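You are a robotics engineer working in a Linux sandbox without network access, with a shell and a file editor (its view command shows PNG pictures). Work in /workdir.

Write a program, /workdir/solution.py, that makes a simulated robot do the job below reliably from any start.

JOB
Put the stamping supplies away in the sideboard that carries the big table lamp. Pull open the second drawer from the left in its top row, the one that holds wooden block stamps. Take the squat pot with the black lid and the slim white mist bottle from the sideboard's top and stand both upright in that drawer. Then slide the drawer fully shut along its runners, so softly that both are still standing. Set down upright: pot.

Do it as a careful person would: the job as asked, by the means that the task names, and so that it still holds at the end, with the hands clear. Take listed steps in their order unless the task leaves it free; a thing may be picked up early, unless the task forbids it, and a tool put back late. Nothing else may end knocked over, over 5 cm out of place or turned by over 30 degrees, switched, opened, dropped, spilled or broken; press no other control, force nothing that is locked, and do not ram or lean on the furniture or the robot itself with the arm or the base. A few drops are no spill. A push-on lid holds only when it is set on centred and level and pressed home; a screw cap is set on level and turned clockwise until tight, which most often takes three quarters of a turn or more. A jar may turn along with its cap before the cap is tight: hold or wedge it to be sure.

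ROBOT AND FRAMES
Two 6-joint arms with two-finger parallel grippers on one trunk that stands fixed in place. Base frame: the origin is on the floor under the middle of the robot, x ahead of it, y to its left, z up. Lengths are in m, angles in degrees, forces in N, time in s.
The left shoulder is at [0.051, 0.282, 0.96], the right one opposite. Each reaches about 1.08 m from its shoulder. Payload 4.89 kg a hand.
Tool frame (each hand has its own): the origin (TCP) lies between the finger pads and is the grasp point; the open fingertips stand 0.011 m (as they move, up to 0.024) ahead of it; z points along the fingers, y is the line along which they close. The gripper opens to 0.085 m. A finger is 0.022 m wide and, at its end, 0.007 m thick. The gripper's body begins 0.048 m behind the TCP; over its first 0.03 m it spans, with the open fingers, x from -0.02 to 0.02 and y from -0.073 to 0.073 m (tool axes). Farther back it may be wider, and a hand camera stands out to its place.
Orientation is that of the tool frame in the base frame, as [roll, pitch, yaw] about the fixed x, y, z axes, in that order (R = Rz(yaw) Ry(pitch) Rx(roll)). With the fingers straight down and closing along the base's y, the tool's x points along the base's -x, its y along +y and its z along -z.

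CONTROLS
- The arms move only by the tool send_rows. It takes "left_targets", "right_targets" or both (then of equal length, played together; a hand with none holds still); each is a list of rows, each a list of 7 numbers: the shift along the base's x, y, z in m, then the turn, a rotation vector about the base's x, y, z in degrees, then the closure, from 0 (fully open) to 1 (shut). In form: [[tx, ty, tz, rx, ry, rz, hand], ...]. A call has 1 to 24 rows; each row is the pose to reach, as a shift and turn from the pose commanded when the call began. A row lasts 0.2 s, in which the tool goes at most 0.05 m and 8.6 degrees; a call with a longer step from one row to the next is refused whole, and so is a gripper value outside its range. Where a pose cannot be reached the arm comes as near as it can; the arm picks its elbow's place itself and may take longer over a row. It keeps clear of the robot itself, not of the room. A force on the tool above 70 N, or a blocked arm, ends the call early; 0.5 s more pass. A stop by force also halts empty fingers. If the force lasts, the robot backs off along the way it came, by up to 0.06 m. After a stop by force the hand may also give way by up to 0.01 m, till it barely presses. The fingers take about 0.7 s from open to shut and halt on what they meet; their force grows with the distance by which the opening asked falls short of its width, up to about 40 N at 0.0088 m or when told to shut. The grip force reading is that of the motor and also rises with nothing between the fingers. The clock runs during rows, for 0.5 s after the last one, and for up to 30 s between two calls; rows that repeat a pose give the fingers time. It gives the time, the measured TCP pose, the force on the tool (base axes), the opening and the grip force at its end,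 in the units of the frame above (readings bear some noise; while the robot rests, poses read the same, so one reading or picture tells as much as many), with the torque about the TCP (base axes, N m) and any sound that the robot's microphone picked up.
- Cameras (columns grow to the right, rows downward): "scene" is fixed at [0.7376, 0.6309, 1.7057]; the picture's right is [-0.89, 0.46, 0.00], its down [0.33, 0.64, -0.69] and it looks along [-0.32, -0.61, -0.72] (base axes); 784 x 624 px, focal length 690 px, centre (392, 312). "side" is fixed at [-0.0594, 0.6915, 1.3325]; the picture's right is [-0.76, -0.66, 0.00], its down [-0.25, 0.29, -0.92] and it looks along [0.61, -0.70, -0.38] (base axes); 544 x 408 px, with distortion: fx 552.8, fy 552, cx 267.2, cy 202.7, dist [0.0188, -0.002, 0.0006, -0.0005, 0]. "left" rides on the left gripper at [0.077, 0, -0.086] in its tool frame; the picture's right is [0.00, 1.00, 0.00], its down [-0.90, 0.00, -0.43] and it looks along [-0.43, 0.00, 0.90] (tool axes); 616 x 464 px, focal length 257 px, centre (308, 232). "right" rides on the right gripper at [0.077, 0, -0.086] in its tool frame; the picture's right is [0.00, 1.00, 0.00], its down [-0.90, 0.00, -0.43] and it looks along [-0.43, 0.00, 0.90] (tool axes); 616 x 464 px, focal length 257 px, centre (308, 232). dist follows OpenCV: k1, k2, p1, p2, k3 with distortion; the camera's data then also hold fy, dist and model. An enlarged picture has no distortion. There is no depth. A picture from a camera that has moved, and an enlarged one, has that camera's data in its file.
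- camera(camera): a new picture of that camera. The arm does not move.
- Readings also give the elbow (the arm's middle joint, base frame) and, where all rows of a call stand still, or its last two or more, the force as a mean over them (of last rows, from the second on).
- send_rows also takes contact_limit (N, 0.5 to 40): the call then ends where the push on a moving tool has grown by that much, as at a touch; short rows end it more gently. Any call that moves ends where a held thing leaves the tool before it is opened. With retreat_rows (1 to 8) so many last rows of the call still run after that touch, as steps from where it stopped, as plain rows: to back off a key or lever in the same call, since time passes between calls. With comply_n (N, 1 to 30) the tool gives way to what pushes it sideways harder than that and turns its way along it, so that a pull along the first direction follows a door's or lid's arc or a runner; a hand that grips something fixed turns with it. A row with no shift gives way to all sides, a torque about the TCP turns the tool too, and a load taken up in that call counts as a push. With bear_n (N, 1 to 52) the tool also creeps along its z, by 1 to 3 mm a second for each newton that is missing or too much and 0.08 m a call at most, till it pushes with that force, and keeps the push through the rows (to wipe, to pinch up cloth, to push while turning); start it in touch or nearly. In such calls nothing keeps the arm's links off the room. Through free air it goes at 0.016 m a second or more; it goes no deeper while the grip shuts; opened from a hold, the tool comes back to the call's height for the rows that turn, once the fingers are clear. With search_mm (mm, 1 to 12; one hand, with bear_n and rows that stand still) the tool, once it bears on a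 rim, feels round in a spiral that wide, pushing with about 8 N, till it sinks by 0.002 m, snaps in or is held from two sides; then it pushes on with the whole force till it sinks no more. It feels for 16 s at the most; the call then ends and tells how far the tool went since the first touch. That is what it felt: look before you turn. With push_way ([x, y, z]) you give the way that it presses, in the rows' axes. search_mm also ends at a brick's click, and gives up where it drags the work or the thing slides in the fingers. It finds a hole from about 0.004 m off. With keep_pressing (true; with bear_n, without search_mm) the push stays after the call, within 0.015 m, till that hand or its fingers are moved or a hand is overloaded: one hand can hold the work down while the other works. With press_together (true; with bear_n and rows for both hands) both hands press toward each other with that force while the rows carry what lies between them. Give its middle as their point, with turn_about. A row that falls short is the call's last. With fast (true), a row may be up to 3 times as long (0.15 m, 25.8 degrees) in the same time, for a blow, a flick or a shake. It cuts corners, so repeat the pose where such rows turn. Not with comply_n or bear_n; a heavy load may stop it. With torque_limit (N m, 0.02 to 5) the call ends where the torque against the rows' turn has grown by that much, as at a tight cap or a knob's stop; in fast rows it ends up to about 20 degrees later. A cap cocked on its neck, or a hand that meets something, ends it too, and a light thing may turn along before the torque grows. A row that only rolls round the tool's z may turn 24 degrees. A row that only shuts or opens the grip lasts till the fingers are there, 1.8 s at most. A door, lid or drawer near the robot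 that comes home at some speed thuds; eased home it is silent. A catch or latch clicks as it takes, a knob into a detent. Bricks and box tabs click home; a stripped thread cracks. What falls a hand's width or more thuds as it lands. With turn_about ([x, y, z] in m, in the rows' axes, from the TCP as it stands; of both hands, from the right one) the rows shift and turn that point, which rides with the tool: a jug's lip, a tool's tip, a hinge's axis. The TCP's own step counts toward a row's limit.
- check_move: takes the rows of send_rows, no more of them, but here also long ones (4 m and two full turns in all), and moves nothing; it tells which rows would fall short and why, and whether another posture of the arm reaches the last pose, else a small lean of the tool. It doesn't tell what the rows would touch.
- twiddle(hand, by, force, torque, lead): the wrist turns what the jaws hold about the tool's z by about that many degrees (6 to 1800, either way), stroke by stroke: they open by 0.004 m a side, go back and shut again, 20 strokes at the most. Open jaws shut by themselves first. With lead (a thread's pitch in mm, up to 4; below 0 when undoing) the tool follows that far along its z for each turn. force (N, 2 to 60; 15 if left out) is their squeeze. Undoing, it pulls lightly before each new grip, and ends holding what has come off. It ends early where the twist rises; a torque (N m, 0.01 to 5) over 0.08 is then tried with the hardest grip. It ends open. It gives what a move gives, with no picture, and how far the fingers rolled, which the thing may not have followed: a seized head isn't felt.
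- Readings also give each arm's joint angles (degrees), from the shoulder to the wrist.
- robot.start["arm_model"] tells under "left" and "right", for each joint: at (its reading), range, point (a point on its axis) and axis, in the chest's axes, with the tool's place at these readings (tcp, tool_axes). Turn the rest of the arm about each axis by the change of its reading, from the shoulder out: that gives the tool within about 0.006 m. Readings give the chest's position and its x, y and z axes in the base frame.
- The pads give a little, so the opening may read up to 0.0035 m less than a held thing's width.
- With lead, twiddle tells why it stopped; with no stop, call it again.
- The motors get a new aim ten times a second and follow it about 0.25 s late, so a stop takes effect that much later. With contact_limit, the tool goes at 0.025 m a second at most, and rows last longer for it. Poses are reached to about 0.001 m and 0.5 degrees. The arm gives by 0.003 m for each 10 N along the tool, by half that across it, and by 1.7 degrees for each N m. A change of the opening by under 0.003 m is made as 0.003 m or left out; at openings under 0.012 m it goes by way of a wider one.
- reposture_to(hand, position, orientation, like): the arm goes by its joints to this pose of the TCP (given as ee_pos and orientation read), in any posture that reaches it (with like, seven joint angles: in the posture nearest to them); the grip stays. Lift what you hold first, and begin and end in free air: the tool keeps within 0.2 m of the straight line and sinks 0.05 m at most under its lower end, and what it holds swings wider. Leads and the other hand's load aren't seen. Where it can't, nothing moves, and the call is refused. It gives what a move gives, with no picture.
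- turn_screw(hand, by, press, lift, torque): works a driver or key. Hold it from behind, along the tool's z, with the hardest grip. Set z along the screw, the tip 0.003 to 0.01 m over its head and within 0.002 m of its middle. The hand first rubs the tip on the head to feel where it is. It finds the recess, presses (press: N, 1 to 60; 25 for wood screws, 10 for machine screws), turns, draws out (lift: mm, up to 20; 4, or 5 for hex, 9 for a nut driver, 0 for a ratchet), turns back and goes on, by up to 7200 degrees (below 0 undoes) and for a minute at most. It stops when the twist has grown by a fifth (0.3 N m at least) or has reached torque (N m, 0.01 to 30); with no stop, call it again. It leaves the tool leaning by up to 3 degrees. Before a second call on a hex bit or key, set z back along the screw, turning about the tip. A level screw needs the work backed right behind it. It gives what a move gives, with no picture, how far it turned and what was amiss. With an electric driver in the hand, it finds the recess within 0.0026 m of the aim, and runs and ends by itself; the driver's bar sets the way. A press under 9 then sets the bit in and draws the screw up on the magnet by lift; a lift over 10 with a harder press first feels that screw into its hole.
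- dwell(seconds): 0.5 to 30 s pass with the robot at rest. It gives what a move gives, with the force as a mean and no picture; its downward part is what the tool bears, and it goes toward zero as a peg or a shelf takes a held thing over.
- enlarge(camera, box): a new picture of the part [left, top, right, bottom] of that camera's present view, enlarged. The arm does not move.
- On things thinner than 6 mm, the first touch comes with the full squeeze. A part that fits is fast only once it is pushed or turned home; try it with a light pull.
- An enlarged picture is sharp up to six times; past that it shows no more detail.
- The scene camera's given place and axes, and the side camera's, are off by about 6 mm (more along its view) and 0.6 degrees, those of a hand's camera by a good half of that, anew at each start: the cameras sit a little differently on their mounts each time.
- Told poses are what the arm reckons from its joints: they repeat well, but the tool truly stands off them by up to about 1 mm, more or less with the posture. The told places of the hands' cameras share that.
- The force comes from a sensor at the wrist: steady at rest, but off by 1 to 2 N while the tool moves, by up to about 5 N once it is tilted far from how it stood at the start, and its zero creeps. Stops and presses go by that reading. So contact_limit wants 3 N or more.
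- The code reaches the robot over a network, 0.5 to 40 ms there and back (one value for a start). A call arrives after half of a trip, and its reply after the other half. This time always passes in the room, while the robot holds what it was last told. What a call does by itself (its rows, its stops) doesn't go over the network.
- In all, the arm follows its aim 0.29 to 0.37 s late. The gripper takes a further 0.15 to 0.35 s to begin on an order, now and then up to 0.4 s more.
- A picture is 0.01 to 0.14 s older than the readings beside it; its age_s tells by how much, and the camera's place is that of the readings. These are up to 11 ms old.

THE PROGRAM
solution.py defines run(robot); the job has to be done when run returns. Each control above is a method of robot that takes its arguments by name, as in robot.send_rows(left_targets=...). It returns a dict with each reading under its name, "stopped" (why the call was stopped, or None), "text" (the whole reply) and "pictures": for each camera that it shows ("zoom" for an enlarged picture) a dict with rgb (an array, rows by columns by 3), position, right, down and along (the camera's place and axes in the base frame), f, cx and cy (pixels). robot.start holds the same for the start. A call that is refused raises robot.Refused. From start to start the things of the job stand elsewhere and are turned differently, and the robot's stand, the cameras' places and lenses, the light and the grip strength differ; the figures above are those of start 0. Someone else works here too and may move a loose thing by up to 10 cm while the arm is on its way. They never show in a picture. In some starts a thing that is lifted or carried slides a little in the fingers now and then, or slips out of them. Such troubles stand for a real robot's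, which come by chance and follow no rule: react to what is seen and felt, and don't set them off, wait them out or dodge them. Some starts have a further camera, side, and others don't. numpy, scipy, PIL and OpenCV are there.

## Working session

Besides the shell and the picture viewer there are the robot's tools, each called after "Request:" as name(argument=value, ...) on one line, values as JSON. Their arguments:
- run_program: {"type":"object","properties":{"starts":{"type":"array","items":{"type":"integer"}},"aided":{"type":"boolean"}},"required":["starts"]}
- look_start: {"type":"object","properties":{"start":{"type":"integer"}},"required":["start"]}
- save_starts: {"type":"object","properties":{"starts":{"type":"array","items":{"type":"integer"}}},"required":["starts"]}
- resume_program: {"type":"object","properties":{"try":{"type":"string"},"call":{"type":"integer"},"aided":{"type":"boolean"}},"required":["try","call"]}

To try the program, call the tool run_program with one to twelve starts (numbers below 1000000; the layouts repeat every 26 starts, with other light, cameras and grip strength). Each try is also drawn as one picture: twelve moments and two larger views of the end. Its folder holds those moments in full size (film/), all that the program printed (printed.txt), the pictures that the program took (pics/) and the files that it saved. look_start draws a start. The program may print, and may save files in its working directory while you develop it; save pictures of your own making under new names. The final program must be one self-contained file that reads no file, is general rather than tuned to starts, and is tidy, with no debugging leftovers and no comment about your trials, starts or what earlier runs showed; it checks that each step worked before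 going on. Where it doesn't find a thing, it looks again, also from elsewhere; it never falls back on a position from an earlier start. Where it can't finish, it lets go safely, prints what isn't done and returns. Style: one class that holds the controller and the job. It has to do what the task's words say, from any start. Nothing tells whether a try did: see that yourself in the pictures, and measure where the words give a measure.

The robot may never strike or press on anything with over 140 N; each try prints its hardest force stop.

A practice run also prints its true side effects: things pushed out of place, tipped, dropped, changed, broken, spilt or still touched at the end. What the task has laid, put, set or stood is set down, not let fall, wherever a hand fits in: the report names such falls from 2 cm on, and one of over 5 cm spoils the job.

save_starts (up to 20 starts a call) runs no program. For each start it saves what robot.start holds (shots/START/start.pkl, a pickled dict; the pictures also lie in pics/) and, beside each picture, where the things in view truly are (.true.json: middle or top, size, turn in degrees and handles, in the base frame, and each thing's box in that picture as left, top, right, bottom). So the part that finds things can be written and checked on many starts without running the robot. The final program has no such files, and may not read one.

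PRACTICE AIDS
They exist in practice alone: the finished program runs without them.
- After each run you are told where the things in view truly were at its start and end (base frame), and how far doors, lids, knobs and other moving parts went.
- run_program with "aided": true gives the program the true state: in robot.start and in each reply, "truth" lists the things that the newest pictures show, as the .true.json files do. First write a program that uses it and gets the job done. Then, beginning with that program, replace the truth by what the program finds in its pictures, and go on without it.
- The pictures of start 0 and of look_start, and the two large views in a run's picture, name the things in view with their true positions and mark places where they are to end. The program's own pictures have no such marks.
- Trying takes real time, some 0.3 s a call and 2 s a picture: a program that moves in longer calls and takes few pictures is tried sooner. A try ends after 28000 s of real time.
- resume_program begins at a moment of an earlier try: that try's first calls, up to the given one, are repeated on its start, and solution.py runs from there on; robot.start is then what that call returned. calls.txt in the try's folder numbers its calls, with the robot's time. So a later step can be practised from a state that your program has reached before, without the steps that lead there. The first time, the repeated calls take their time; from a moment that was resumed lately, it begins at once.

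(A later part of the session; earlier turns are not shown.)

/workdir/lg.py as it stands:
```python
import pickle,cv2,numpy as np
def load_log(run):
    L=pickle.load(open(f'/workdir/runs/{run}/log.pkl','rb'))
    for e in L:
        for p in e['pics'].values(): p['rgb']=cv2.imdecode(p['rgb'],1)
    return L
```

```bash
cd /workdir && ls && wc -l src/*.py && cat src/head.py src/motion.py
```

```text
base.py
e1.py
geo.py
kin.py
lg.py
mont.py
off.py
pics
runs
shots
solution.py
src
start0
summ.py
t.py
t10.py
t11.py
t12.py
t13.py
t14.py
t15.py
t16.py
t2.py
t3.py
t4.py
t5.py
t6.py
t7.py
t8.py
t9.py
v
   39 src/dev.py
   91 src/head.py
   97 src/job0.py
  198 src/motion.py
   92 src/plan.py
  273 src/sight.py
  790 total
"""Put the primer pot and the mist bottle away in the sideboard's stamp drawer.

The left hand's camera finds the sideboard; the right hand does the work. From then
on all places are in the sideboard's frame: its origin is on the floor under the middle
of the shut drawer's handle, x points into the sideboard, y to the left and z up.
A pose is a pair of the TCP's place and the tool's axes.
"""
from functools import partial
from types import SimpleNamespace

import cv2
import numpy as np
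from scipy.spatial.transform import Rotation

UP = np.array([0.0, 0.0, 1.0])

# The furniture.
TOP, DRAWER_FLOOR = 0.95, 0.763
HANDLE, HANDLE_ROD = np.array([0.0, 0.0, 0.86]), 0.0115
DRAWER_PITCH, STROKE = 0.3625, 0.24
ROOM = [  # boxes that the arm keeps out of
    [(0.018, -2.0, 0.0), (0.50, 0.55, TOP)],         # carcass and window sill
    [(-0.006, -2.0, 0.85), (0.02, -0.30, 0.87)],     # the neighbours' handles
    [(0.50, -2.0, 0.0), (0.60, 1.0, 2.5)],           # window
    [(0.117, -0.287, 1.05), (0.347, 0.233, 1.375)],  # lamp shade
    [(0.165, -0.175, TOP), (0.30, 0.25, 1.05)],      # lamp foot
    [(0.07, -1.30, TOP), (0.42, -0.925, 1.02)],      # typewriter keys
    [(0.22, -1.33, TOP), (0.42, -0.90, 1.11)],       # typewriter carriage
]
DRAWER = [  # the same for the drawer, when shut
    [(0.033, -0.172, 0.755), (0.053, 0.172, 0.935)],    # front
    [(0.05, -0.168, 0.755), (0.40, -0.152, 0.885)],     # right wall
    [(0.05, 0.152, 0.755), (0.40, 0.168, 0.885)],       # left wall
    [(0.05, -0.16, 0.74), (0.40, 0.16, DRAWER_FLOOR)],  # floor
]
STANDING_ROOM = [(0.02, -0.92, TOP), (0.42, 0.2, 1.09)]  # where loose things may be
STAMP_HEIGHT = 0.028

# The things: outline as (height, radius), the heights that are light and dark,
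# the height at which the pads take them and the hand's tilts for that.
THINGS = {
    "pot": SimpleNamespace(
        outline=np.array([(0, 0.0255), (0.053, 0.0255), (0.054, 0.027), (0.068, 0.027)]),
        light=[0.023, 0.030, 0.037, 0.044], dark=[0.010, 0.061], hold=0.031, tilts=(25, 10, 45)),
    "bottle": SimpleNamespace(
        outline=np.array([(0, 0.021), (0.085, 0.021), (0.100, 0.011), (0.135, 0.011)]),
        light=[0.015, 0.035, 0.055, 0.075, 0.105, 0.125], dark=[], hold=0.064, tilts=(36, 45)),
}

# The right arm (its shoulder in the base frame) and its hand.
SHOULDER = np.array([0.06, -0.42, 0.96])
UPPER_ARM, FOREARM, WRIST_OFFSET, WRIST_LINK, TOOL_LENGTH = 0.425, 0.392, 0.134, 0.1, 0.242
FULL_OPENING, CALIBRATION_OPENING, HANDLE_OPENING = 0.085, 0.034, 0.028
PADS = np.array([0.0, 0.0, 0.008])  # the point between the pads that holds a thing
FINGER_EDGES = [  # one side's outline at the calibration opening: from, to, inward
    [(0.0131, 0.0568, -0.0517), (0.0155, 0.0458, -0.0297), (0, -1, -0.6)],
    [(0.0128, 0.0276, -0.0149), (0.0112, 0.0282, 0.0057), (0, -1, 0)],
    [(0.0101, 0.0180, 0.0204), (0.0101, 0.0200, 0.0204), (0, 0, -1)],
    [(-0.011, 0.0171, 0.0170), (-0.011, 0.0173, -0.0119), (0, 1, 0)],
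    [(0.0104, 0.0047, -0.0493), (0.0110, 0.0087, -0.0490), (0, 0, -1)],
]

# Stations of the hands as (x, y, z, tilt, heading); the left hand's are in the base frame.
LEFT_VIEWS = [(0.36, 0.45, 1.27, 15, 0), (0.34, 0.55, 1.2, 20, 0), (0.33, 0.35, 1.32, 10, 0)]
LEFT_PARKING = [(0.36, 0.62, 1.3, 0, 20), (0.15, 0.72, 1.3, 0, 70)]
VIEWS = {
    TOP: [(0.03, -0.6, 1.3, 28, 0), (0.03, -0.78, 1.24, 22, 10), (0.02, -0.4, 1.24, 22, -10),
          (-0.02, -0.15, 1.2, 20, 10)],
    DRAWER_FLOOR: [(-0.09, -0.05, 1.1, 15, 40), (-0.03, -0.06, 1.1, 15, 90)],
}
GATE = (-0.1, -0.3, 1.16, 25, 20)
LANE = [(0.07, -0.34, 10), (0.065, -0.1, 20)]  # a carried thing's way past the lamp: x, y, heading
HOVER = 0.19  # a hand this far over a support is above both things
GOOD_MATCH, FAIR_MATCH = 0.55, 0.3


class PutAway:
    """The controller and the job."""

    def __init__(self, robot):
        self.robot = robot
        self.state = dict(robot.start)
        self.closure = {"left": 0.0, "right": 0.0}
        self.mount = {"left": np.zeros(3), "right": np.zeros(3)}  # the cameras' own errors
        self.origin, self.axes = np.zeros(3), np.eye(3)
        self.opened = 0.0
        self.stamps = {TOP: [], DRAWER_FLOOR: []}
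        self.seen = {}  # by name: foot, axis and support
        self.held = None  # foot and axis in the tool frame
        self.placed = set()
        self.misses = 0

    # ---------------------------------------------------------------- geometry

    @staticmethod
    def unit(vectors):
        return vectors / (np.linalg.norm(vectors, axis=-1, keepdims=True) + 1e-12)

    @staticmethod
    def grid(*ranges):
        return np.stack(np.meshgrid(*ranges, indexing="ij"), axis=-1).reshape(-1, len(ranges))

    @staticmethod
    def spin(degrees):
        return Rotation.from_euler("z", degrees, degrees=True).as_matrix()

    @staticmethod
    def tool_axes(along, closing):
        return np.column_stack([np.cross(closing, along), closing, along])

    def leaning(self, tilt, heading):
        """Fingers down, then tilted to point toward the heading; the camera trails."""
        t = np.radians(tilt)
        return self.spin(heading) @ self.tool_axes([np.sin(t), 0, -np.cos(t)], [0, 1, 0])

    @staticmethod
    def heading(a):
        return np.degrees(np.arctan2(-a[0, 1], a[1, 1]))

    def station(self, x, y, z, tilt, heading):
        return np.array([x, y, z]), self.leaning(tilt, heading)

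    @staticmethod
    def raised(pose, height):
        return np.r_[pose[0][:2], max(pose[0][2], height)], pose[1]

    def handle_pose(self, back=0.0):
        """The grip on the handle's rod: from above and from the right, where the arm has room."""
        pitch, slant = np.radians([45, 37])
        front = np.array([np.cos(pitch), 0, -np.sin(pitch)])
        along = np.cos(slant) * front + [0, np.sin(slant), 0]
        axes = self.tool_axes(along, [np.sin(pitch), 0, np.cos(pitch)])
        return HANDLE - [self.opened, 0, 0] - (back + 0.005) * along, axes

    def holding(self, load, foot, heading):
        """The pose that has a held thing upright with its foot at a place."""
        side = self.unit([0, 1, 0] - load.axis[1] * load.axis)
        a = self.spin(heading) @ np.array([np.cross(side, load.axis), side, load.axis])
        return foot - a @ load.foot, a

    def way_out(self, pose, support):
        """From a grasp: a little back along the fingers, then straight up."""
        back = (pose[0] - 0.02 * pose[1][:, 2], pose[1])
        return [pose, back, self.raised(back, support + HOVER)]

    @staticmethod
    def trace(path, step, turn, ease=False):
        """The poses along a path, at most step metres and turn degrees apart."""
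        poses = []
        for (p, a), (q, b) in zip(path, path[1:]):
            twist = Rotation.from_matrix(b @ a.T).as_rotvec()
            count = max(np.linalg.norm(q - p) / step, np.degrees(np.linalg.norm(twist)) / turn)
            if count < 0.01:
                continue
            k = np.arange(np.ceil(count) + 2 * ease)
            shares = np.cumsum(np.minimum(np.minimum(k + 1, len(k) - k), 3 if ease else 1))
            shares = shares[:, None] / shares[-1]
            poses += zip(p + shares * (q - p), Rotation.from_rotvec(shares * twist).as_matrix() @ a)
        return poses

    # ---------------------------------------------------------------- controller

    def pose(self, hand="right"):
        turn = Rotation.from_euler("xyz", self.state[f"{hand}_orientation"], degrees=True)
        place = np.array(self.state[f"{hand}_ee_pos"]) - self.origin
        return self.axes.T @ place, self.axes.T @ turn.as_matrix()

    def width(self):
        return self.state["right_width"]

    def support(self):
        """The surface under the right hand."""
        x, y, _ = self.pose()[0]
        return DRAWER_FLOOR if x < 0.02 and y > -0.2 else TOP

    def rows(self, poses, hand="right"):
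        p, a = self.pose(hand)
        turns = [Rotation.from_matrix(b @ a.T).as_rotvec(degrees=True) for _, b in poses]
        return {f"{hand}_targets": [
            [*(self.axes @ (q - p)).tolist(), *(self.axes @ turn).tolist(), self.closure[hand]]
            for (q, _), turn in zip(poses, turns)]}

    def move(self, *path, hand="right", step=0.04, turn=7.0, **limits):
        """Follow a path. Tells whether its end was reached with no stop."""
        poses = self.trace([self.pose(hand), *path], step, turn, ease=not limits)
        for first in range(0, len(poses), 24):
            part = poses[first:first + 24]
            self.state.update(self.robot.send_rows(**self.rows(part, hand), **limits))
            (p, a), (q, b) = self.pose(hand), part[-1]
            if (self.state["stopped"] or np.linalg.norm(q - p) > 0.008
                    or Rotation.from_matrix(b @ a.T).magnitude() > np.radians(1.5)):
                return False
        return True

    def fingers(self, opening):
        closure = float(np.clip(1 - opening / FULL_OPENING, 0, 1))
        if closure != self.closure["right"]:
            self.closure["right"] = closure
            self.state.update(self.robot.send_rows(**self.rows([self.pose()])))

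    def reachable(self, path):
        return "fall short" not in self.robot.check_move(**self.rows(path))["text"]

    def travel(self, goal):
        """Take the empty hand through free air, by the first way that keeps well clear."""
        here, gate = self.pose(), self.station(*GATE)
        rise, above = (self.raised(pose, 1.1) for pose in (here, goal))
        ways = [[goal], [rise, goal], [above, goal], [rise, above, goal], [rise, gate, goal],
                [rise, gate, above, goal]]
        gaps = [self.clearance([here, *way], self.width(), wary=True) for way in ways]
        for index in np.argsort(-np.minimum(gaps, 0.02).round(3), kind="stable"):
            if gaps[index] > 0 and self.reachable(ways[index]):
                return self.move(*ways[index])
        return False

    def withdraw(self):
        """Take the open hand off what it stands round, up into free air."""
        _, back, above = self.way_out(self.pose(), self.support())
        self.move(back, step=0.012)
        self.move(above, step=0.025)

    # ---------------------------------------------------------------- clearance

    def arm_balls(self, p, a):
        """The right arm's wrist and forearm as balls for each pose; None if one is out of reach."""
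        shoulder = self.axes.T @ (SHOULDER - self.origin)
        along = a[:, :, 2]
        wrist = p - TOOL_LENGTH * along
        dx, dy, _ = (wrist - shoulder).T
        swing = np.arctan2(dy, dx) - np.arcsin(np.minimum(WRIST_OFFSET / np.hypot(dx, dy), 1))
        side = np.column_stack([-np.sin(swing), np.cos(swing), 0 * swing])
        back = self.unit(np.cross(side, along))
        knee = wrist + WRIST_LINK * back
        end = knee - WRIST_OFFSET * side
        span = np.linalg.norm(end - shoulder, axis=1, keepdims=True)
        if (np.hypot(dx, dy).min() < 2 * WRIST_OFFSET
                or np.abs((side * along).sum(axis=1)).max() > 0.95
                or (back * a[:, :, 0]).sum(axis=1).min() < np.cos(np.radians(168))
                or span.min() < 0.2 or span.max() > UPPER_ARM + FOREARM - 0.012):
            return None
        line = (end - shoulder) / span
        out = (span ** 2 + UPPER_ARM ** 2 - FOREARM ** 2) / (2 * span)
        elbow = shoulder + out * line + np.sqrt(UPPER_ARM ** 2 - out ** 2) * np.cross(line, side)
        centres = [wrist - 0.025 * along, (wrist + knee) / 2, knee + 0.022 * back, knee,
                   (knee + end) / 2, end - 0.025 * side]
        centres += [end + share * (elbow - end) for share in (0.0, 0.15, 0.3, 0.45, 0.6, 0.8)]
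        return np.insert(np.stack(centres, axis=1), 3, 0.042, axis=2)

    @staticmethod
    def hand_balls(opening):
        """The gripper and its camera as balls (x, y, z, radius) in the tool frame."""
        y = opening / 2
        balls = [(0.08, 0, -0.098, 0.023), (0.05, 0, -0.114, 0.012), (-0.042, 0, -0.1, 0.023),
                 (0, 0, -0.075, 0.027)]
        balls += [(0, 0, z, 0.041) for z in (-0.11, -0.14, -0.17, -0.2, -0.23)]
        for s in (-1, 1):
            balls += [(x, s * (y + 0.003), 0.018 - 6 * y ** 2, 0.005) for x in (-0.007, 0.007)]
            balls += [(0, s * (y + 0.006), -0.004, 0.012), (0, s * (y + 0.009), -0.028, 0.016),
                      (0, s * (0.028 + 0.6 * y), -0.058, 0.02), (0, s * 0.04, -0.088, 0.02)]
        return np.array(balls)

    @staticmethod
    def thing_balls(thing):
        heights, radii = THINGS[thing.name].outline.T
        along = np.linspace(radii[0], heights[-1] - 0.7 * radii[-1], 7)
        centres = thing.foot + np.outer(along, thing.axis)
        return np.column_stack([centres, np.interp(along, heights, radii)])

    def obstacles(self, wary):
        boxes = [*ROOM, *(np.array(DRAWER) - [self.opened, 0, 0])]
        boxes += [[(x - 0.03, y - 0.03, TOP), (x + 0.03, y + 0.03, z)] for x, y, z in self.stamps[TOP]]
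        boxes += [[(x - 0.028, y - 0.1, DRAWER_FLOOR), (x + 0.028, y + 0.1, z)]
                  for x, y, z in self.stamps[DRAWER_FLOOR]]
        return np.array(boxes + [STANDING_ROOM] * wary)

    def clearance(self, path, opening, but=None, load=None, wary=False):
        """The least gap that arm, hand and load keep along a path; -1 if it is out of reach."""
        p, a = map(np.array, zip(path[0], *self.trace(path, 0.015, 6.0)))
        arm = self.arm_balls(p, a)
        if arm is None:
            return -1.0
        own = np.vstack([self.hand_balls(opening), *([self.thing_balls(load)] if load else [])])
        centres = np.hstack([arm[..., :3], p[:, None] + own[:, :3] @ a.transpose(0, 2, 1)])[:, :, None]
        low, high = self.obstacles(wary).transpose(1, 0, 2)
        gaps = [np.linalg.norm(centres - np.clip(centres, low, high), axis=3)]
        for other in (self.thing_balls(thing) for thing in self.seen.values() if thing.name != but):
            gaps.append(np.linalg.norm(centres - other[:, :3], axis=3) - other[:, 3] - 0.004)
        radii = np.r_[arm[0, :, 3], own[:, 3]]
        return float((np.concatenate(gaps, axis=2).min(axis=2) - radii).min())
```

```bash
cd /workdir && cat src/sight.py
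```

```text
    # ---------------------------------------------------------------- seeing

    def look(self, hand="right"):
        """A hand camera's picture: maps of warmth, brightness and what the fingers leave free."""
        picture = self.robot.camera(camera=hand)["pictures"][hand]
        rgb = cv2.GaussianBlur(picture["rgb"].astype(np.float32), (0, 0), 0.8) + 8
        f, cx, cy = picture["f"], picture["cx"] - 0.5, picture["cy"] - 0.5
        turn = np.array([picture[axis] for axis in ("right", "down", "along")]) @ self.axes
        p, a = self.pose(hand)
        eye = self.axes.T @ (np.array(picture["position"]) - self.origin) + a @ self.mount[hand]
        view = SimpleNamespace(eye=eye, lens=np.array([[f, 0, cx], [0, f, cy], [0, 0, 1]]) @ turn)
        free = np.ones(rgb.shape[:2], np.float32)
        for part in self.finger_parts(self.state[f"{hand}_width"]):
            corners = self.pixels(view, p + part @ a.T).astype(np.int32)
            cv2.fillConvexPoly(free, cv2.convexHull(corners), 0)
        view.maps = np.dstack([np.log(rgb[..., 0] / rgb[..., 2]), np.log(rgb.mean(axis=2)), free])
        return view

    @staticmethod
    def finger_parts(opening):
        """The pads, links and palm that hide the view, as corners in the tool frame."""
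        y = opening / 2
        tip = 0.022 - 7 * y ** 2
        pad = [(y - 0.001, tip), (y + 0.010, tip), (y - 0.001, tip - 0.04), (y + 0.014, tip - 0.04)]
        link = [(y, tip - 0.035), (y + 0.022, tip - 0.035), (0.008, -0.075), (0.075, -0.075)]
        palm = [(0, -0.056), (0.03, -0.056), (0, -0.075), (0.03, -0.075)]
        return [np.array([(x, side * y, z) for y, z in part for x in (-half, half)])
                for part, half in ((pad, 0.011), (link, 0.014), (palm, 0.02)) for side in (-1, 1)]

    @staticmethod
    def pixels(view, points):
        rays = (points - view.eye) @ view.lens.T
        return (rays[..., :2] / np.maximum(rays[..., 2:], 1e-3)).astype(np.float32)

    def sample(self, view, points):
        """Warmth, brightness and visibility at a table of points."""
        values = cv2.remap(view.maps, self.pixels(view, points), None, cv2.INTER_LINEAR)
        return values[..., 0], values[..., 1], values[..., 2] > 0.99

    @staticmethod
    def average(marks, visible):
        return (marks * visible).sum(axis=1) / np.maximum(visible.sum(axis=1), 1)

    @staticmethod
    def marks(score, guesses, margin):
        parts = np.array_split(guesses, len(guesses) // 3000 + 1)
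        return np.concatenate([score(part, margin) for part in parts])

    def fit(self, score, guesses, spread, margin, tries=3):
        """The best match, as (mark, values): the best guesses, refined by a shrinking search."""
        marks = self.marks(score, guesses, margin)
        noise = np.random.default_rng(0).normal(size=(100 * guesses.shape[1], guesses.shape[1]))
        matches = []
        for _ in range(tries):
            best = guesses[marks.argmax()]
            marks[(np.abs(guesses - best) <= 4 * np.asarray(spread)).all(axis=1)] = -np.inf
            for scale in (1.0, 0.8, 0.6, 0.4, 0.3, 0.2):
                trials = best + scale * noise * spread
                order = score(trials, max(scale, 0.5) * margin).argsort()
                best = trials[order[-8:]].mean(axis=0)
            matches.append((float(score(best[None], 0.7 * margin)[0]), best))
        return max(matches, key=lambda match: match[0])

    def handle_score(self, view, places, margin):
        """How well a warm wooden bow on a white front shows at each place."""
        bow = [((0, y, 0), (0, 1, 0)) for y in np.linspace(-0.036, 0.036, 7)]
        bow += [((x, y, 0), (1, 0, 0)) for x in (0.013, 0.019, 0.025) for y in (-0.05, 0.05)]
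        middle, along = np.array(bow).transpose(1, 0, 2)
        middle = places[:, None] + middle
        across = self.unit(np.cross(along, middle - view.eye))
        sides = []
        for side in (-across, across):
            inner, _, _ = self.sample(view, middle + max(HANDLE_ROD / 2 - margin, 0) * side)
            outer, _, visible = self.sample(view, middle + (HANDLE_ROD / 2 + margin) * side)
            sides.append(np.tanh((inner - outer) / 0.3) * visible)
        return np.minimum(*sides).mean(axis=1)

    def surface(self, view, foot, axis, heights, radii, turns):
        """Points on round bodies. A turn of 0 faces the eye, 1 or -1 is on the silhouette,
        2 or -2 is on the far side."""
        sight = view.eye - foot
        flat = sight - axis * (sight * axis).sum(axis=1, keepdims=True)
        toward = self.unit(flat)
        rim = np.arccos(np.minimum(radii / np.linalg.norm(flat, axis=1, keepdims=True), 1))
        beyond = np.maximum(np.abs(turns) - 1, 0)
        angles = np.sign(turns) * (rim * (np.abs(turns) - beyond) + (np.pi - rim) * beyond)
        return (foot[:, None] + heights[:, None] * axis[:, None]
                + (radii * np.cos(angles))[..., None] * toward[:, None]
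                + (radii * np.sin(angles))[..., None] * np.cross(axis, toward)[:, None])

    def silhouette(self, view, name, foot, axis, grow):
        """Points round the silhouette of a thing that is grown by so much."""
        heights, radii = THINGS[name].outline.T
        along = np.repeat(np.linspace(0.008, heights[-1] - 0.006, 8), 2)
        sides = np.tile([-1.0, 1.0], 8)
        points = [self.surface(view, foot, axis, along, np.interp(along, heights, radii) + grow, sides)]
        level = ((view.eye - foot) * axis).sum(axis=1, keepdims=True)
        arc = np.array([-0.75, -0.45, -0.15, 0.15, 0.45, 0.75])
        for end, out in ((0, -1), (-1, 1)):
            turns = np.where(out * (level - heights[end]) > 0, 2 * np.sign(arc) - arc, arc)
            points.append(self.surface(view, foot, axis, np.full(6, heights[end] + out * grow),
                                       np.full(6, radii[end] + grow), turns))
        return np.concatenate(points, axis=1)

    def thing_score(self, view, name, foot, axis, margin, share):
        """How well a thing shows at each foot and axis: its edge, its lack of colour, its shades.
        The mark fades where less than the given share of its silhouette is in sight."""
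        shape, (wood_warm, wood_light) = THINGS[name], view.wood
        inner = self.sample(view, self.silhouette(view, name, foot, axis, -margin))
        outer = self.sample(view, self.silhouette(view, name, foot, axis, margin))
        step = np.maximum((outer[0] - inner[0]) / 0.2, np.abs(outer[1] - inner[1]) / 0.8)
        shown = inner[2] & outer[2]
        edge = self.average(np.tanh(step), shown) * np.minimum(shown.mean(axis=1) / share, 1)
        heights, turns = self.grid(shape.light + shape.dark, np.linspace(-0.6, 0.6, 5)).T
        radii = np.interp(heights, *shape.outline.T)
        warm, light, free = self.sample(view, self.surface(view, foot, axis, heights, radii, turns))
        plain = np.clip(np.minimum(wood_warm - warm, warm - wood_warm + 0.85) / 0.15, 0, 1)
        if shape.dark:
            count = 5 * len(shape.light)
            label = np.sort(light[:, :count], axis=1)[:, -count // 3, None]
            shades = self.average(np.clip((label - light[:, count:]) / 0.5, 0, 1), free[:, count:])
            shades *= np.clip(label[:, 0] - wood_light + 1.2, 0, 1)
        else:
            shades = self.average(np.clip((light - wood_light) / 0.3 + 1.7, 0, 1), free) ** 2
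        return edge * (0.1 + 0.9 * self.average(plain, free)) * (0.1 + 0.9 * shades)

    def ground(self, support, step):
        """A grid of places on the sideboard's top or on the floor of the open drawer."""
        if support == TOP:
            places = self.grid(np.arange(0.02, 0.41, step), np.arange(-0.9, 0.2, step), [TOP])
            return places[(places[:, 1] < -0.2) | (places[:, 0] < 0.15)]
        return self.grid(np.arange(0.07 - self.opened, 0.03, step), np.arange(-0.135, 0.136, step),
                         [DRAWER_FLOOR])

    def look_at(self, support):
        """A picture together with the warmth and brightness of a support's bare wood."""
        view = self.look()
        warm, light, visible = self.sample(view, self.ground(support, 0.015)[None])
        if not visible.any():
            warm, light, visible = view.maps[..., 0], view.maps[..., 1], view.maps[..., 2] > 0
        view.support, view.wood = support, (np.median(warm[visible]), np.median(light[visible]))
        return view

    def match(self, view, name, guesses, share):
        """The best match for a thing on a support. Guesses are (x, y) for one that stands,
        and (x, y, direction) for one that lies."""
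        heights, radii = THINGS[name].outline.T

        def poses(values):
            place = np.insert(values[:, :2], 2, view.support, axis=1)
            if values.shape[1] == 2:
                return place, np.tile(UP, (len(values), 1))
            axis = np.column_stack([np.cos(values[:, 2]), np.sin(values[:, 2]), 0 * values[:, 2]])
            return place + radii[0] * UP - heights[-1] / 2 * axis, axis

        mark, values = self.fit(lambda v, margin: self.thing_score(view, name, *poses(v), margin, share),
                                guesses, [0.003, 0.003, 0.1][:guesses.shape[1]], 0.005)
        foot, axis = poses(values[None])
        return SimpleNamespace(name=name, foot=foot[0], axis=axis[0], support=view.support,
                               mark=mark, values=values)

    def recognise(self, view, names):
        """Note which of the named things show on a support; the plainest is taken first."""
        names = list(names)
        while names:
            places = self.ground(view.support, 0.006)
            warm, _, visible = self.sample(view, places[:, None] + 0.02 * UP)
            standing = places[(visible & (warm < view.wood[0] - 0.08))[:, 0], :2]
            if len(standing) == 0:
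                return
            lying = np.array([(*place, turn) for place in standing[::2] for turn in np.arange(0, 6.2, 0.21)])
            matches = [self.match(view, name, guesses, share)
                       for name in names for guesses, share in ((standing, 0.65), (lying, 0.9))]
            best = max(matches, key=lambda thing: thing.mark)
            if best.mark < GOOD_MATCH:
                return
            self.seen[best.name] = best
            names.remove(best.name)
            self.blank(view, best)

    def blank(self, view, thing):
        """Mark a thing's part of a picture as explained."""
        points = self.silhouette(view, thing.name, thing.foot[None], thing.axis[None], 0.002)
        mask = np.zeros(view.maps.shape[:2], np.uint8)
        cv2.fillConvexPoly(mask, cv2.convexHull(self.pixels(view, points[0]).astype(np.int32)), 1)
        view.maps[mask > 0, 2] = 0

    def note_stamps(self, view):
        """Note where block stamps show: a dark motif on plain wood, in stacks of two in the drawer."""
        places = self.ground(view.support, 0.004) + STAMP_HEIGHT * UP
        if view.support == DRAWER_FLOOR:
            places += [0.04, 0, STAMP_HEIGHT]
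        angles = np.radians(np.arange(0, 360, 30))
        ring = np.column_stack([np.cos(angles), np.sin(angles), 0 * angles])
        motif = np.vstack([radius * ring for radius in (0.003, 0.007, 0.011)])
        warm, light, visible = self.sample(view, places[:, None] + 0.021 * ring)
        dark = np.sort(self.sample(view, places[:, None] + motif)[1], axis=1)[:, :12].mean(axis=1)
        marks = (light.min(axis=1) - dark) * (visible & (warm > view.wood[0] - 0.1)).all(axis=1)
        stamps = self.stamps[view.support]
        for place in places[np.argsort(-marks)[:np.count_nonzero(marks > 0.44)]]:
            if all(np.linalg.norm(place - stamp) > 0.045 for stamp in stamps):
                stamps.append(place)

    def calibrate(self, view):
        """Find how far the right camera sits off its told place, from where it sees the fingers."""
        p, a = self.pose()
        start, end, inward = np.array(FINGER_EDGES).transpose(1, 0, 2)
        edge = np.vstack([start + share * (end - start) for share in np.linspace(0, 1, 5)])
        inward = np.tile(self.unit(inward), (5, 1))
        edge, inward = (np.vstack([part, part * [1, -1, 1]]) @ a.T for part in (edge, inward))

        def score(shifts, margin):
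            points = p + edge - (shifts @ a.T)[:, None]
            finger, behind = (self.sample(view, points + s * margin * inward)[1] for s in (1, -1))
            return (np.tanh((behind - finger) / 0.6) * (np.minimum(finger, behind) > 0)).mean(axis=1)

        shifts = self.grid(*(np.arange(-span, span, 0.0015) for span in (0.012, 0.009, 0.021)))
        mark, shift = self.fit(score, shifts, [0.0008] * 3, 0.0015)
        if mark > GOOD_MATCH:
            self.mount["right"] += shift
        return mark > GOOD_MATCH

    def see_handle_row(self):
        """The places of the top row's handles, from the left end on; empty if that end isn't seen."""
        view = self.look("left")
        guesses = self.grid(np.arange(0.38, 0.76, 0.004), np.arange(-0.3, 0.95, 0.006), [HANDLE[2]])
        row = []
        while len(guesses):
            mark, place = self.fit(partial(self.handle_score, view), guesses, [0.003, 0.003, 0], 0.005)
            if mark < GOOD_MATCH:
                break
            row.append(place)
            guesses = guesses[np.abs(guesses[:, 1] - place[1]) > DRAWER_PITCH / 2]
        row = np.array(sorted(row, key=lambda place: -place[1]))
        if len(row) < 2 or np.abs(np.linalg.norm(np.diff(row, axis=0), axis=1) - DRAWER_PITCH).max() > 0.03:
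            return []
        strip = row[0] + self.grid([0.05, 0.08, 0.11], [0.0], [TOP - HANDLE[2]])
        left = self.unit(row[0] - row[-1])
        warm, _, visible = self.sample(view, np.array([strip + 0.16 * left, strip + 0.225 * left]))
        ends = visible.all() and np.median(warm[0]) - np.median(warm[1]) > 0.1
        return row if ends else []

    def see_handle(self):
        """Where the drawer's handle is, seen from close by; None if it doesn't show."""
        guesses = HANDLE + self.grid(np.arange(-0.27, 0.04, 0.004), np.arange(-0.04, 0.041, 0.008), [0])
        mark, place = self.fit(partial(self.handle_score, self.look()), guesses, [0.003, 0.003, 0], 0.004)
        return place if mark > GOOD_MATCH else None

    def see_hold(self):
        """Look how the held thing now sits in the fingers. False if it has left them."""
        if self.width() < 0.016:
            return False
        view, (p, a), held = self.look_at(self.support()), self.pose(), self.held

        def poses(values):
            length, offset, pitch, roll = values.T
            axis = np.column_stack([-np.sin(pitch) * np.cos(roll), np.sin(roll), -np.cos(pitch) * np.cos(roll)])
            across = np.column_stack([np.cos(pitch), 0 * pitch, -np.sin(pitch)])
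            return PADS + offset[:, None] * across - length[:, None] * axis, axis

        def score(values, margin):
            foot, axis = poses(values)
            change = 0.1 * np.linalg.norm(axis - held.axis, axis=1) + 3 * np.abs(values[:, 1])
            return self.thing_score(view, held.name, p + foot @ a.T, axis @ a.T, margin, 0.4) * (1 - change)

        pitch = np.arctan2(-held.axis[0], -held.axis[2])
        guesses = self.grid(np.arange(0.02, THINGS[held.name].outline[-1, 0] + 0.01, 0.003), [-0.006, 0, 0.006],
                            pitch + np.linspace(-0.6, 0.6, 13), np.linspace(-0.3, 0.3, 7))
        mark, values = self.fit(score, guesses, [0.002, 0.002, 0.05, 0.04], 0.004)
        if mark > FAIR_MATCH:
            held.foot, held.axis = (part[0] for part in poses(values[None]))
        return True
```

```bash
cd /workdir && cat src/plan.py src/dev.py off.py t16.py; cat src/job0.py
```

```text
    # ---------------------------------------------------------------- planning

    @staticmethod
    def choose(options, wanted):
        """Of (gap, plan) pairs, the first plan with the wanted gap, else the roomiest, or None."""
        widest, best = 0.002, None
        for gap, plan in options:
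            if gap >= wanted:
                return plan
            if gap > widest + 0.001:
                widest, best = gap, plan
        return best

    def plan_grasp(self, thing):
        """How to take a thing so that it can go on from there, or None."""
        shape = THINGS[thing.name]
        upright = thing.axis[2] > 0.9
        if upright:
            liked = (10, 40, -20)[self.misses % 3]
            headings = sorted(range(-120, 121, 15), key=lambda heading: abs(heading - liked))
            turns = [self.leaning(tilt, heading) for tilt in shape.tilts for heading in headings]
        else:
            heading = np.degrees(np.arctan2(thing.axis[1], thing.axis[0]))
            turns = [self.leaning(sign * tilt, heading + 90 + 90 * sign)
                     for tilt in (45, 30, 15, 0) for sign in (-1, 1)]

        def options():
            for a in turns:
                p = thing.foot + shape.hold * thing.axis - a @ PADS
                path = self.way_out((p, a), thing.support)
                load = SimpleNamespace(name=thing.name, foot=a.T @ (thing.foot - p), axis=a.T @ thing.axis)
                for opening in (FULL_OPENING, 2 * shape.outline[0, 1] + 0.018):
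                    gap = self.clearance(path, opening, thing.name)
                    if gap > 0 and (upright or self.plan_landing(path[0], load, TOP)):
                        yield gap, SimpleNamespace(thing=thing, path=path, opening=opening, load=load)

        return self.choose(options(), 0.012 if upright else 0.004)

    def plan_route(self, pose, load):
        """Stops (x, y, z, heading) that take a thing, as low as can be, to the edge over the drawer."""
        start = np.r_[(pose[0] + pose[1] @ load.foot)[:2], self.heading(pose[1])]
        lane = [stop for stop in LANE[:-1] if stop[1] > start[1] + 0.02] + LANE[-1:]
        chance = np.random.default_rng(0)
        detours = [chance.uniform((0.06, -0.88, -45), (0.3, -0.33, 100), (count, 3))
                   for count in [0] + [1] * 150 + [2] * 600]
        routes = [np.vstack([start, detour, lane]) for detour in detours]
        routes.sort(key=lambda stops: np.linalg.norm(np.diff(stops, axis=0) * [1, 1, 0.001], axis=1).sum())

        def gap(stops):
            path = [self.holding(load, stop[:3], stop[3]) for stop in stops]
            return self.clearance(path, 2 * THINGS[load.name].outline[0, 1], load.name, load)

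        first = np.insert(start, 2, TOP + 0.02)
        wanted = np.clip(gap([first]) - 0.002, 0.001, 0.014)
        for lift in (0.02, 0.045, 0.09, 0.155):
            for route in routes[:150]:
                stops = np.insert(route, 2, TOP + lift, axis=1)
                if gap([first, *stops]) > wanted:
                    return stops
        return None

    def plan_landing(self, pose, load, support):
        """The way from a pose to a free spot on a support, with the held thing upright; or None."""
        p, a = pose
        if support == TOP:
            spots = np.vstack([p[:2] + (a @ PADS)[:2],
                               self.grid([0.06, 0.1, 0.15, 0.2], np.arange(-0.85, -0.3, 0.06))])
            choices = [(*spot, self.heading(a) + turn) for spot in spots[spots[:, 0] > 0.045]
                       for turn in range(-180, 180, 20)]
            choices.sort(key=lambda c: np.linalg.norm(c[:2] - p[:2]) + abs(c[2] - self.heading(a)) / 1000)
        else:
            choices = self.grid(np.array([0.145, 0.16, 0.13, 0.175]) - self.opened,
                                np.arange(0.1, -0.05, -0.0125), [75, 60, 90, 105, 45])
            choices = choices[np.argsort(-choices[:, 1], kind="stable")]
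        width = 2 * THINGS[load.name].outline[-1 if load.name == "pot" else 0, 1]
        swing = 0.06 * (1 - (a @ load.axis)[2])

        def options():
            for x, y, heading in choices:
                spot = np.array([x, y, support])
                landed = self.holding(load, spot, heading)
                gap = self.clearance(self.way_out(landed, support), width + 0.02, load.name)
                if gap > 0.002:
                    near = self.raised(landed, landed[0][2] + 0.018)
                    height = max(near[0][2] + swing, p[2])
                    path = [self.raised(pose, height), self.raised(near, height)]
                    gap = min(gap, self.clearance([*path, near], width, load.name, load),
                              self.clearance([pose, path[0]], width, load.name) + 0.008)
                    yield gap, SimpleNamespace(path=path, spot=spot, heading=heading)

        return self.choose(options(), 0.012)

import pickle,re,builtins
_LOG=[]
def print(*a,**k): _LOG.append(' '.join(str(x) for x in a))
np.set_printoptions(precision=4,suppress=True,linewidth=200)
class Dev:
    N={'pot':'primer pot','bottle':'ink mist bottle'}
    def __init__(s,r):
        s.r=r;s.start=r.start;s.Refused=r.Refused;s.T={};s.log=[];s.n=0;s.note(r.start,'start',{})
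    def note(s,rep,what,kw):
        for t in rep.get('truth') or []:
            if 'centre' in t:
                o=s.T.get(t['name'])
                s.T[t['name']]=t
        if what=='check_move':
            print('#',s.n,'check',rep['text'][:200]);return
        extra=[l for l in rep['text'].split('\n') if not re.match(r'(t:|left_|right_|chest|(left|right) joints allow)',l) and l.strip()]
        if what in('send_rows','dwell'):
            h='left' if 'left_targets' in kw else 'right';j=s.job
            print('#',s.n,'t',rep['t'],h[0],len(kw.get(h+'_targets',[])),np.round(j.axes.T@(np.array(rep[h+'_ee_pos'])-j.origin),4),'F',rep[h+'_force'],'w',rep[h+'_width'],'q',[int(x) for x in rep[h+'_joint angles']],extra or '')
        if rep.get('pictures'):
            s.log.append(dict(n=s.n,pics={k:{a:(cv2.imencode('.png',b)[1] if a=='rgb' else b) for a,b in v.items()} for k,v in rep['pictures'].items() if k in('left','right','zoom')},truth=rep.get('truth'),T=dict(s.T),state={k:v for k,v in rep.items() if k not in('pictures','truth','text')},origin=getattr(getattr(s,'job',None),'origin',None),opened=getattr(getattr(s,'job',None),'opened',0)))
    def __getattr__(s,name):
        def f(**kw):
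            rep=getattr(s.r,name)(**kw);s.n+=1;s.note(rep,name,kw);return rep
        return f
    def things(s,j):
        out={}
        for k,n in s.N.items():
            if n in s.T:
                t=s.T[n];h=THINGS[k].outline[-1,0];c=j.axes.T@(np.array(t['centre'])-j.origin)
                ax=UP if t['tilt']<10 else np.array([1.,0,0])
                out[k]=SimpleNamespace(name=k,foot=c-ax*h/2,axis=ax)
        return out
    def inhand(s,j,name):
        t=s.T[s.N[name]];p,a=j.pose();c=j.axes.T@(np.array(t['centre'])-j.origin)
        print('   inhand',name,a.T@(c-p),'tilt',t['tilt'],'w',j.width())
    def save(s):
        pickle.dump(s.log,open('log.pkl','wb'));open('log.txt','w').write('\n'.join(_LOG)+'\n');_LOG.clear()
# offline harness: replays logged pictures into the class
import re,os,glob,time,pickle,numpy as np,cv2
from lg import load_log
from mont import mont
from scipy.spatial.transform import Rotation as R
np.set_printoptions(precision=4,suppress=True,linewidth=200)
G={}
exec(''.join(open('/workdir/src/'+f+'.py').read() for f in os.environ.get('PARTS','head motion sight plan').split()),G)
globals().update({k:v for k,v in G.items() if k[0]!='_'})
class Fake:
    def __init__(s,start): s.start=start
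    def camera(s,camera): return {'pictures':{camera:s.pic}}
def frames(run):
    L=load_log(run);txt=open(f'/workdir/runs/{run}/log.txt').read()
    W={int(m[1]):float(m[2]) for m in re.finditer(r'# (\d+) t [\d.]+ r .* w ([\d.]+)',txt)}
    S=L[0]['state'];mount=None
    for e in L[1:]:
        for h,p in e['pics'].items():
            if h=='zoom': continue
            j=PutAway(Fake(S));j.robot.pic=p;j.origin=np.array(e['origin']);j.opened=e['opened']
            if 'axes' in e: j.axes=e['axes']
            if 'right_width' in e['state']: j.state=dict(e['state'])
            else:
                p0=L[0]['pics'][h];C=lambda p:np.array([p['right'],p['down'],p['along']]).T
                A0=R.from_euler('xyz',S[h+'_orientation'],degrees=True).as_matrix()
                A=R.from_matrix(C(p)@C(p0).T@A0)
                j.state[h+'_orientation']=A.as_euler('xyz',degrees=True)
                j.state[h+'_ee_pos']=np.array(p['position'])-A.as_matrix()@A0.T@(np.array(p0['position'])-S[h+'_ee_pos'])
                ks=[k for k in W if k<e['n']]
                if h=='right' and ks: j.state['right_width']=W[max(ks)]
            if h=='right':
                if mount is None: j.calibrate(j.look(h));mount=j.mount['right']
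                j.mount['right']=mount
            v=j.look(h);v.bgr=p['rgb'][:,:,::-1].copy()
            yield e,h,j,v
NAMES={'pot':'primer pot','bottle':'ink mist bottle'}
def dots(j,v,im,P,c,s=1):
    for u in j.pixels(v,P).reshape(-1,2): cv2.circle(im,(int((u[0]+.5)*s),int((u[1]+.5)*s)),1,c,-1)
from off import *
import sys
ims=[];lab=[]
for r in sys.argv[1:]:
    for e,h,j,v in frames(r):
        if h=='left':
            print(r,np.array(j.see_handle_row()).round(3).tolist());continue
        if not .018<j.width()<.06 or abs(j.width()-.0342)<.0006 and j.pose()[0][0]<-.02 and abs(j.pose()[1][2,1])>.5: continue
        p,a=j.pose()
        for nm,N in NAMES.items():
            t=e['T'].get(N)
            if not t: continue
            c=a.T@(np.array(t['centre'])-j.origin-p)
            if np.linalg.norm(c)>.08: continue
            j.held=SimpleNamespace(name=nm,foot=np.zeros(3),axis=a.T@UP)
            rec=[];f=j.fit
            j.fit=lambda *x,**k:(rec.append(f(*x,**k)),rec[-1])[1]
            t0=time.time();j.see_hold();H=j.held
            d=H.foot+H.axis*THINGS[nm].outline[-1,0]/2-c
            print(' ',e['n'],nm,f'{rec[0][0]:.2f}',(rec[0][1]*[1e3,1e3,57.3,57.3]).round(0),'err',(d*1e3).round(0),'tilt',round(np.degrees(np.arccos((a@H.axis)[2]))),t['tilt'],round(time.time()-t0,1))
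    def handle_pose(self, back=0.0):
        pitch, slant = np.radians([45, 47])
        front = np.array([np.cos(pitch), 0, -np.sin(pitch)])
        axes = self.tool_axes(np.cos(slant) * front + [0, np.sin(slant), 0],
                              [np.sin(pitch), 0, np.cos(pitch)])
        return HANDLE - [self.opened, 0, 0] - back * axes[:, 2], axes

    def run(self):
        D=self.dev
        self.move((np.array([.36,.45,1.27]),self.leaning(15)),hand="left")
        self.look("left")
        H=np.array(D.T['lamp sideboard second upper drawer']['handles'][0])
        self.move((np.array([.36,.62,1.3]),self.leaning(0,20)),(np.array([.15,.72,1.3]),self.leaning(0,70)),hand="left")
        self.origin=H*[1,1,0]
        p,a=self.handle_pose(.08)
        self.closure['right']=.6
        path=[(np.array([-.14,-.2,1.05]),a),(p,a)]
        print('clear',self.clearance([self.pose()]+path,.034),self.clearance([self.handle_pose()],.034))
        self.move(*path)
        self.look()
        self.move(self.handle_pose(),step=.01,contact_limit=10)
        self.fingers(0)
        x0=self.pose()[0][0]
        self.shift([-.004,0,0]);self.shift([-.006,0,0]);
        self.shift([-STROKE+.005,0,0],step=.012)
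        self.opened=x0-self.pose()[0][0]
        print('opened',self.opened)
        self.fingers(.034)
        p,a=self.handle_pose(.04)
        self.move((p,a),(np.array([p[0]+.02,p[1]-.02,1.08]),a),(np.array([-.09,-.1,1.1]),self.leaning(25,70)))
        self.fingers(1)
        self.look()
        for name,spot in(('pot',(.145,.095)),('bottle',(.145,.015))):
          for attempt in range(3):
            self.move((np.array([-.02,-.35,1.2]),self.leaning(25,20)),(np.array([.05,-.6,1.27]),self.leaning(25)))
            self.look()
            self.seen=D.things(self)
            ok=False
            for k in range(4):
                t=self.seen[name];h,tau={'pot':(.038,25),'bottle':(.065,45)}[name]
                if t.axis[2]<.9: print('LYING');return
                best=None
                for az in range(-90,91,15):
                    a=self.leaning(tau,az);p=t.foot+h*UP
                    path=[(p-a[:,2]*(HOVER-p[2])/-a[2,2],a),(p,a)]
                    c=self.clearance(path,.085,name)
                    s=min(c,.02)-abs(az)*1e-4
                    if best is None or s>best[0]: best=(s,c,az,path)
                _,c,az,path=best
                print(name,'az',az,'clear',c)
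                self.move(path[0]);self.look();self.seen=D.things(self)
                if np.linalg.norm(self.seen[name].foot-t.foot)>.005: print('MOVED at hover');continue
                self.move((path[1][0]-path[1][1][:,2]*.045,path[1][1]),step=.02);self.look();self.seen=D.things(self)
                if np.linalg.norm(self.seen[name].foot-t.foot)>.005: print('MOVED at near');self.move(path[0]);continue
                self.move(path[1],step=.01,contact_limit=6);self.look();self.seen=D.things(self)
                if np.linalg.norm(self.seen[name].foot-t.foot)>.005: print('MOVED at grasp');self.move(path[0]);continue
                break
            self.fingers(0);w=self.width();self.look()
            p,a=path[1]
            load=SimpleNamespace(name=name,foot=a.T@(t.foot-p),axis=a.T@UP)
            sp=np.array([spot[0]-self.opened,spot[1],DRAWER_FLOOR+h])
            for lift in(.04,.085,.155):
                z=TOP+h+lift
                route=[(np.r_[p[:2],z],a),(np.array([.065,-.37,z]),self.leaning(tau,0)),(np.array([.065,-.12,z]),self.leaning(tau,15)),(np.r_[sp[:2],z],self.leaning(tau,80))]
                c=self.clearance(route,w,name,load)
                if c>.008:break
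            print('lift',lift,c,'place',self.clearance([route[-1],(sp+[0,0,.03],route[-1][1])],w,name,load),self.clearance([(sp,route[-1][1])],w+.025,name))
            for r in route+[(sp+[0,0,.035],route[-1][1])]:
                self.move(r,step=.025,turn=5);self.look();D.inhand(self,name)
                if self.width()<w-.008: break
            else:
                self.shift([0,0,-.05],step=.0025,contact_limit=4);print('down',self.pose()[0]-sp);self.look()
                self.fingers(w+.025);self.shift([0,0,1.1-self.pose()[0][2]],step=.025);self.fingers(1)
                self.move((np.array([-.09,-.1,1.1]),self.leaning(25,70)));self.look();self.seen=D.things(self)
                break
            print('SLIPPED');self.fingers(1);self.shift(-self.pose()[1][:,2]*.1);self.look();print(D.things(self))
        p,a=self.handle_pose(.04)
        self.closure['right']=.6
        self.move((np.array([p[0]+.02,p[1]-.02,1.08]),a),(p,a));self.look()
        self.move(self.handle_pose(),step=.01,contact_limit=10)
        self.fingers(0)
        self.shift([self.opened-.015,0,0],step=.008)
        self.shift([.04,0,0],step=.002,contact_limit=12)
        print('shut',self.pose()[0][0]-x0)
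        self.opened=0
        self.fingers(.034)
        p,a=self.handle_pose(.08)
        self.move((p,a));self.look()
        self.move((np.array([-.14,-.2,1.05]),a))

    def look(self,hand='right'):
        self.state.update(self.robot.camera(camera=hand))

def run(robot):
    d=Dev(robot);j=PutAway(d);j.dev=d;d.job=j
    try: j.run()
    finally: d.save()
```

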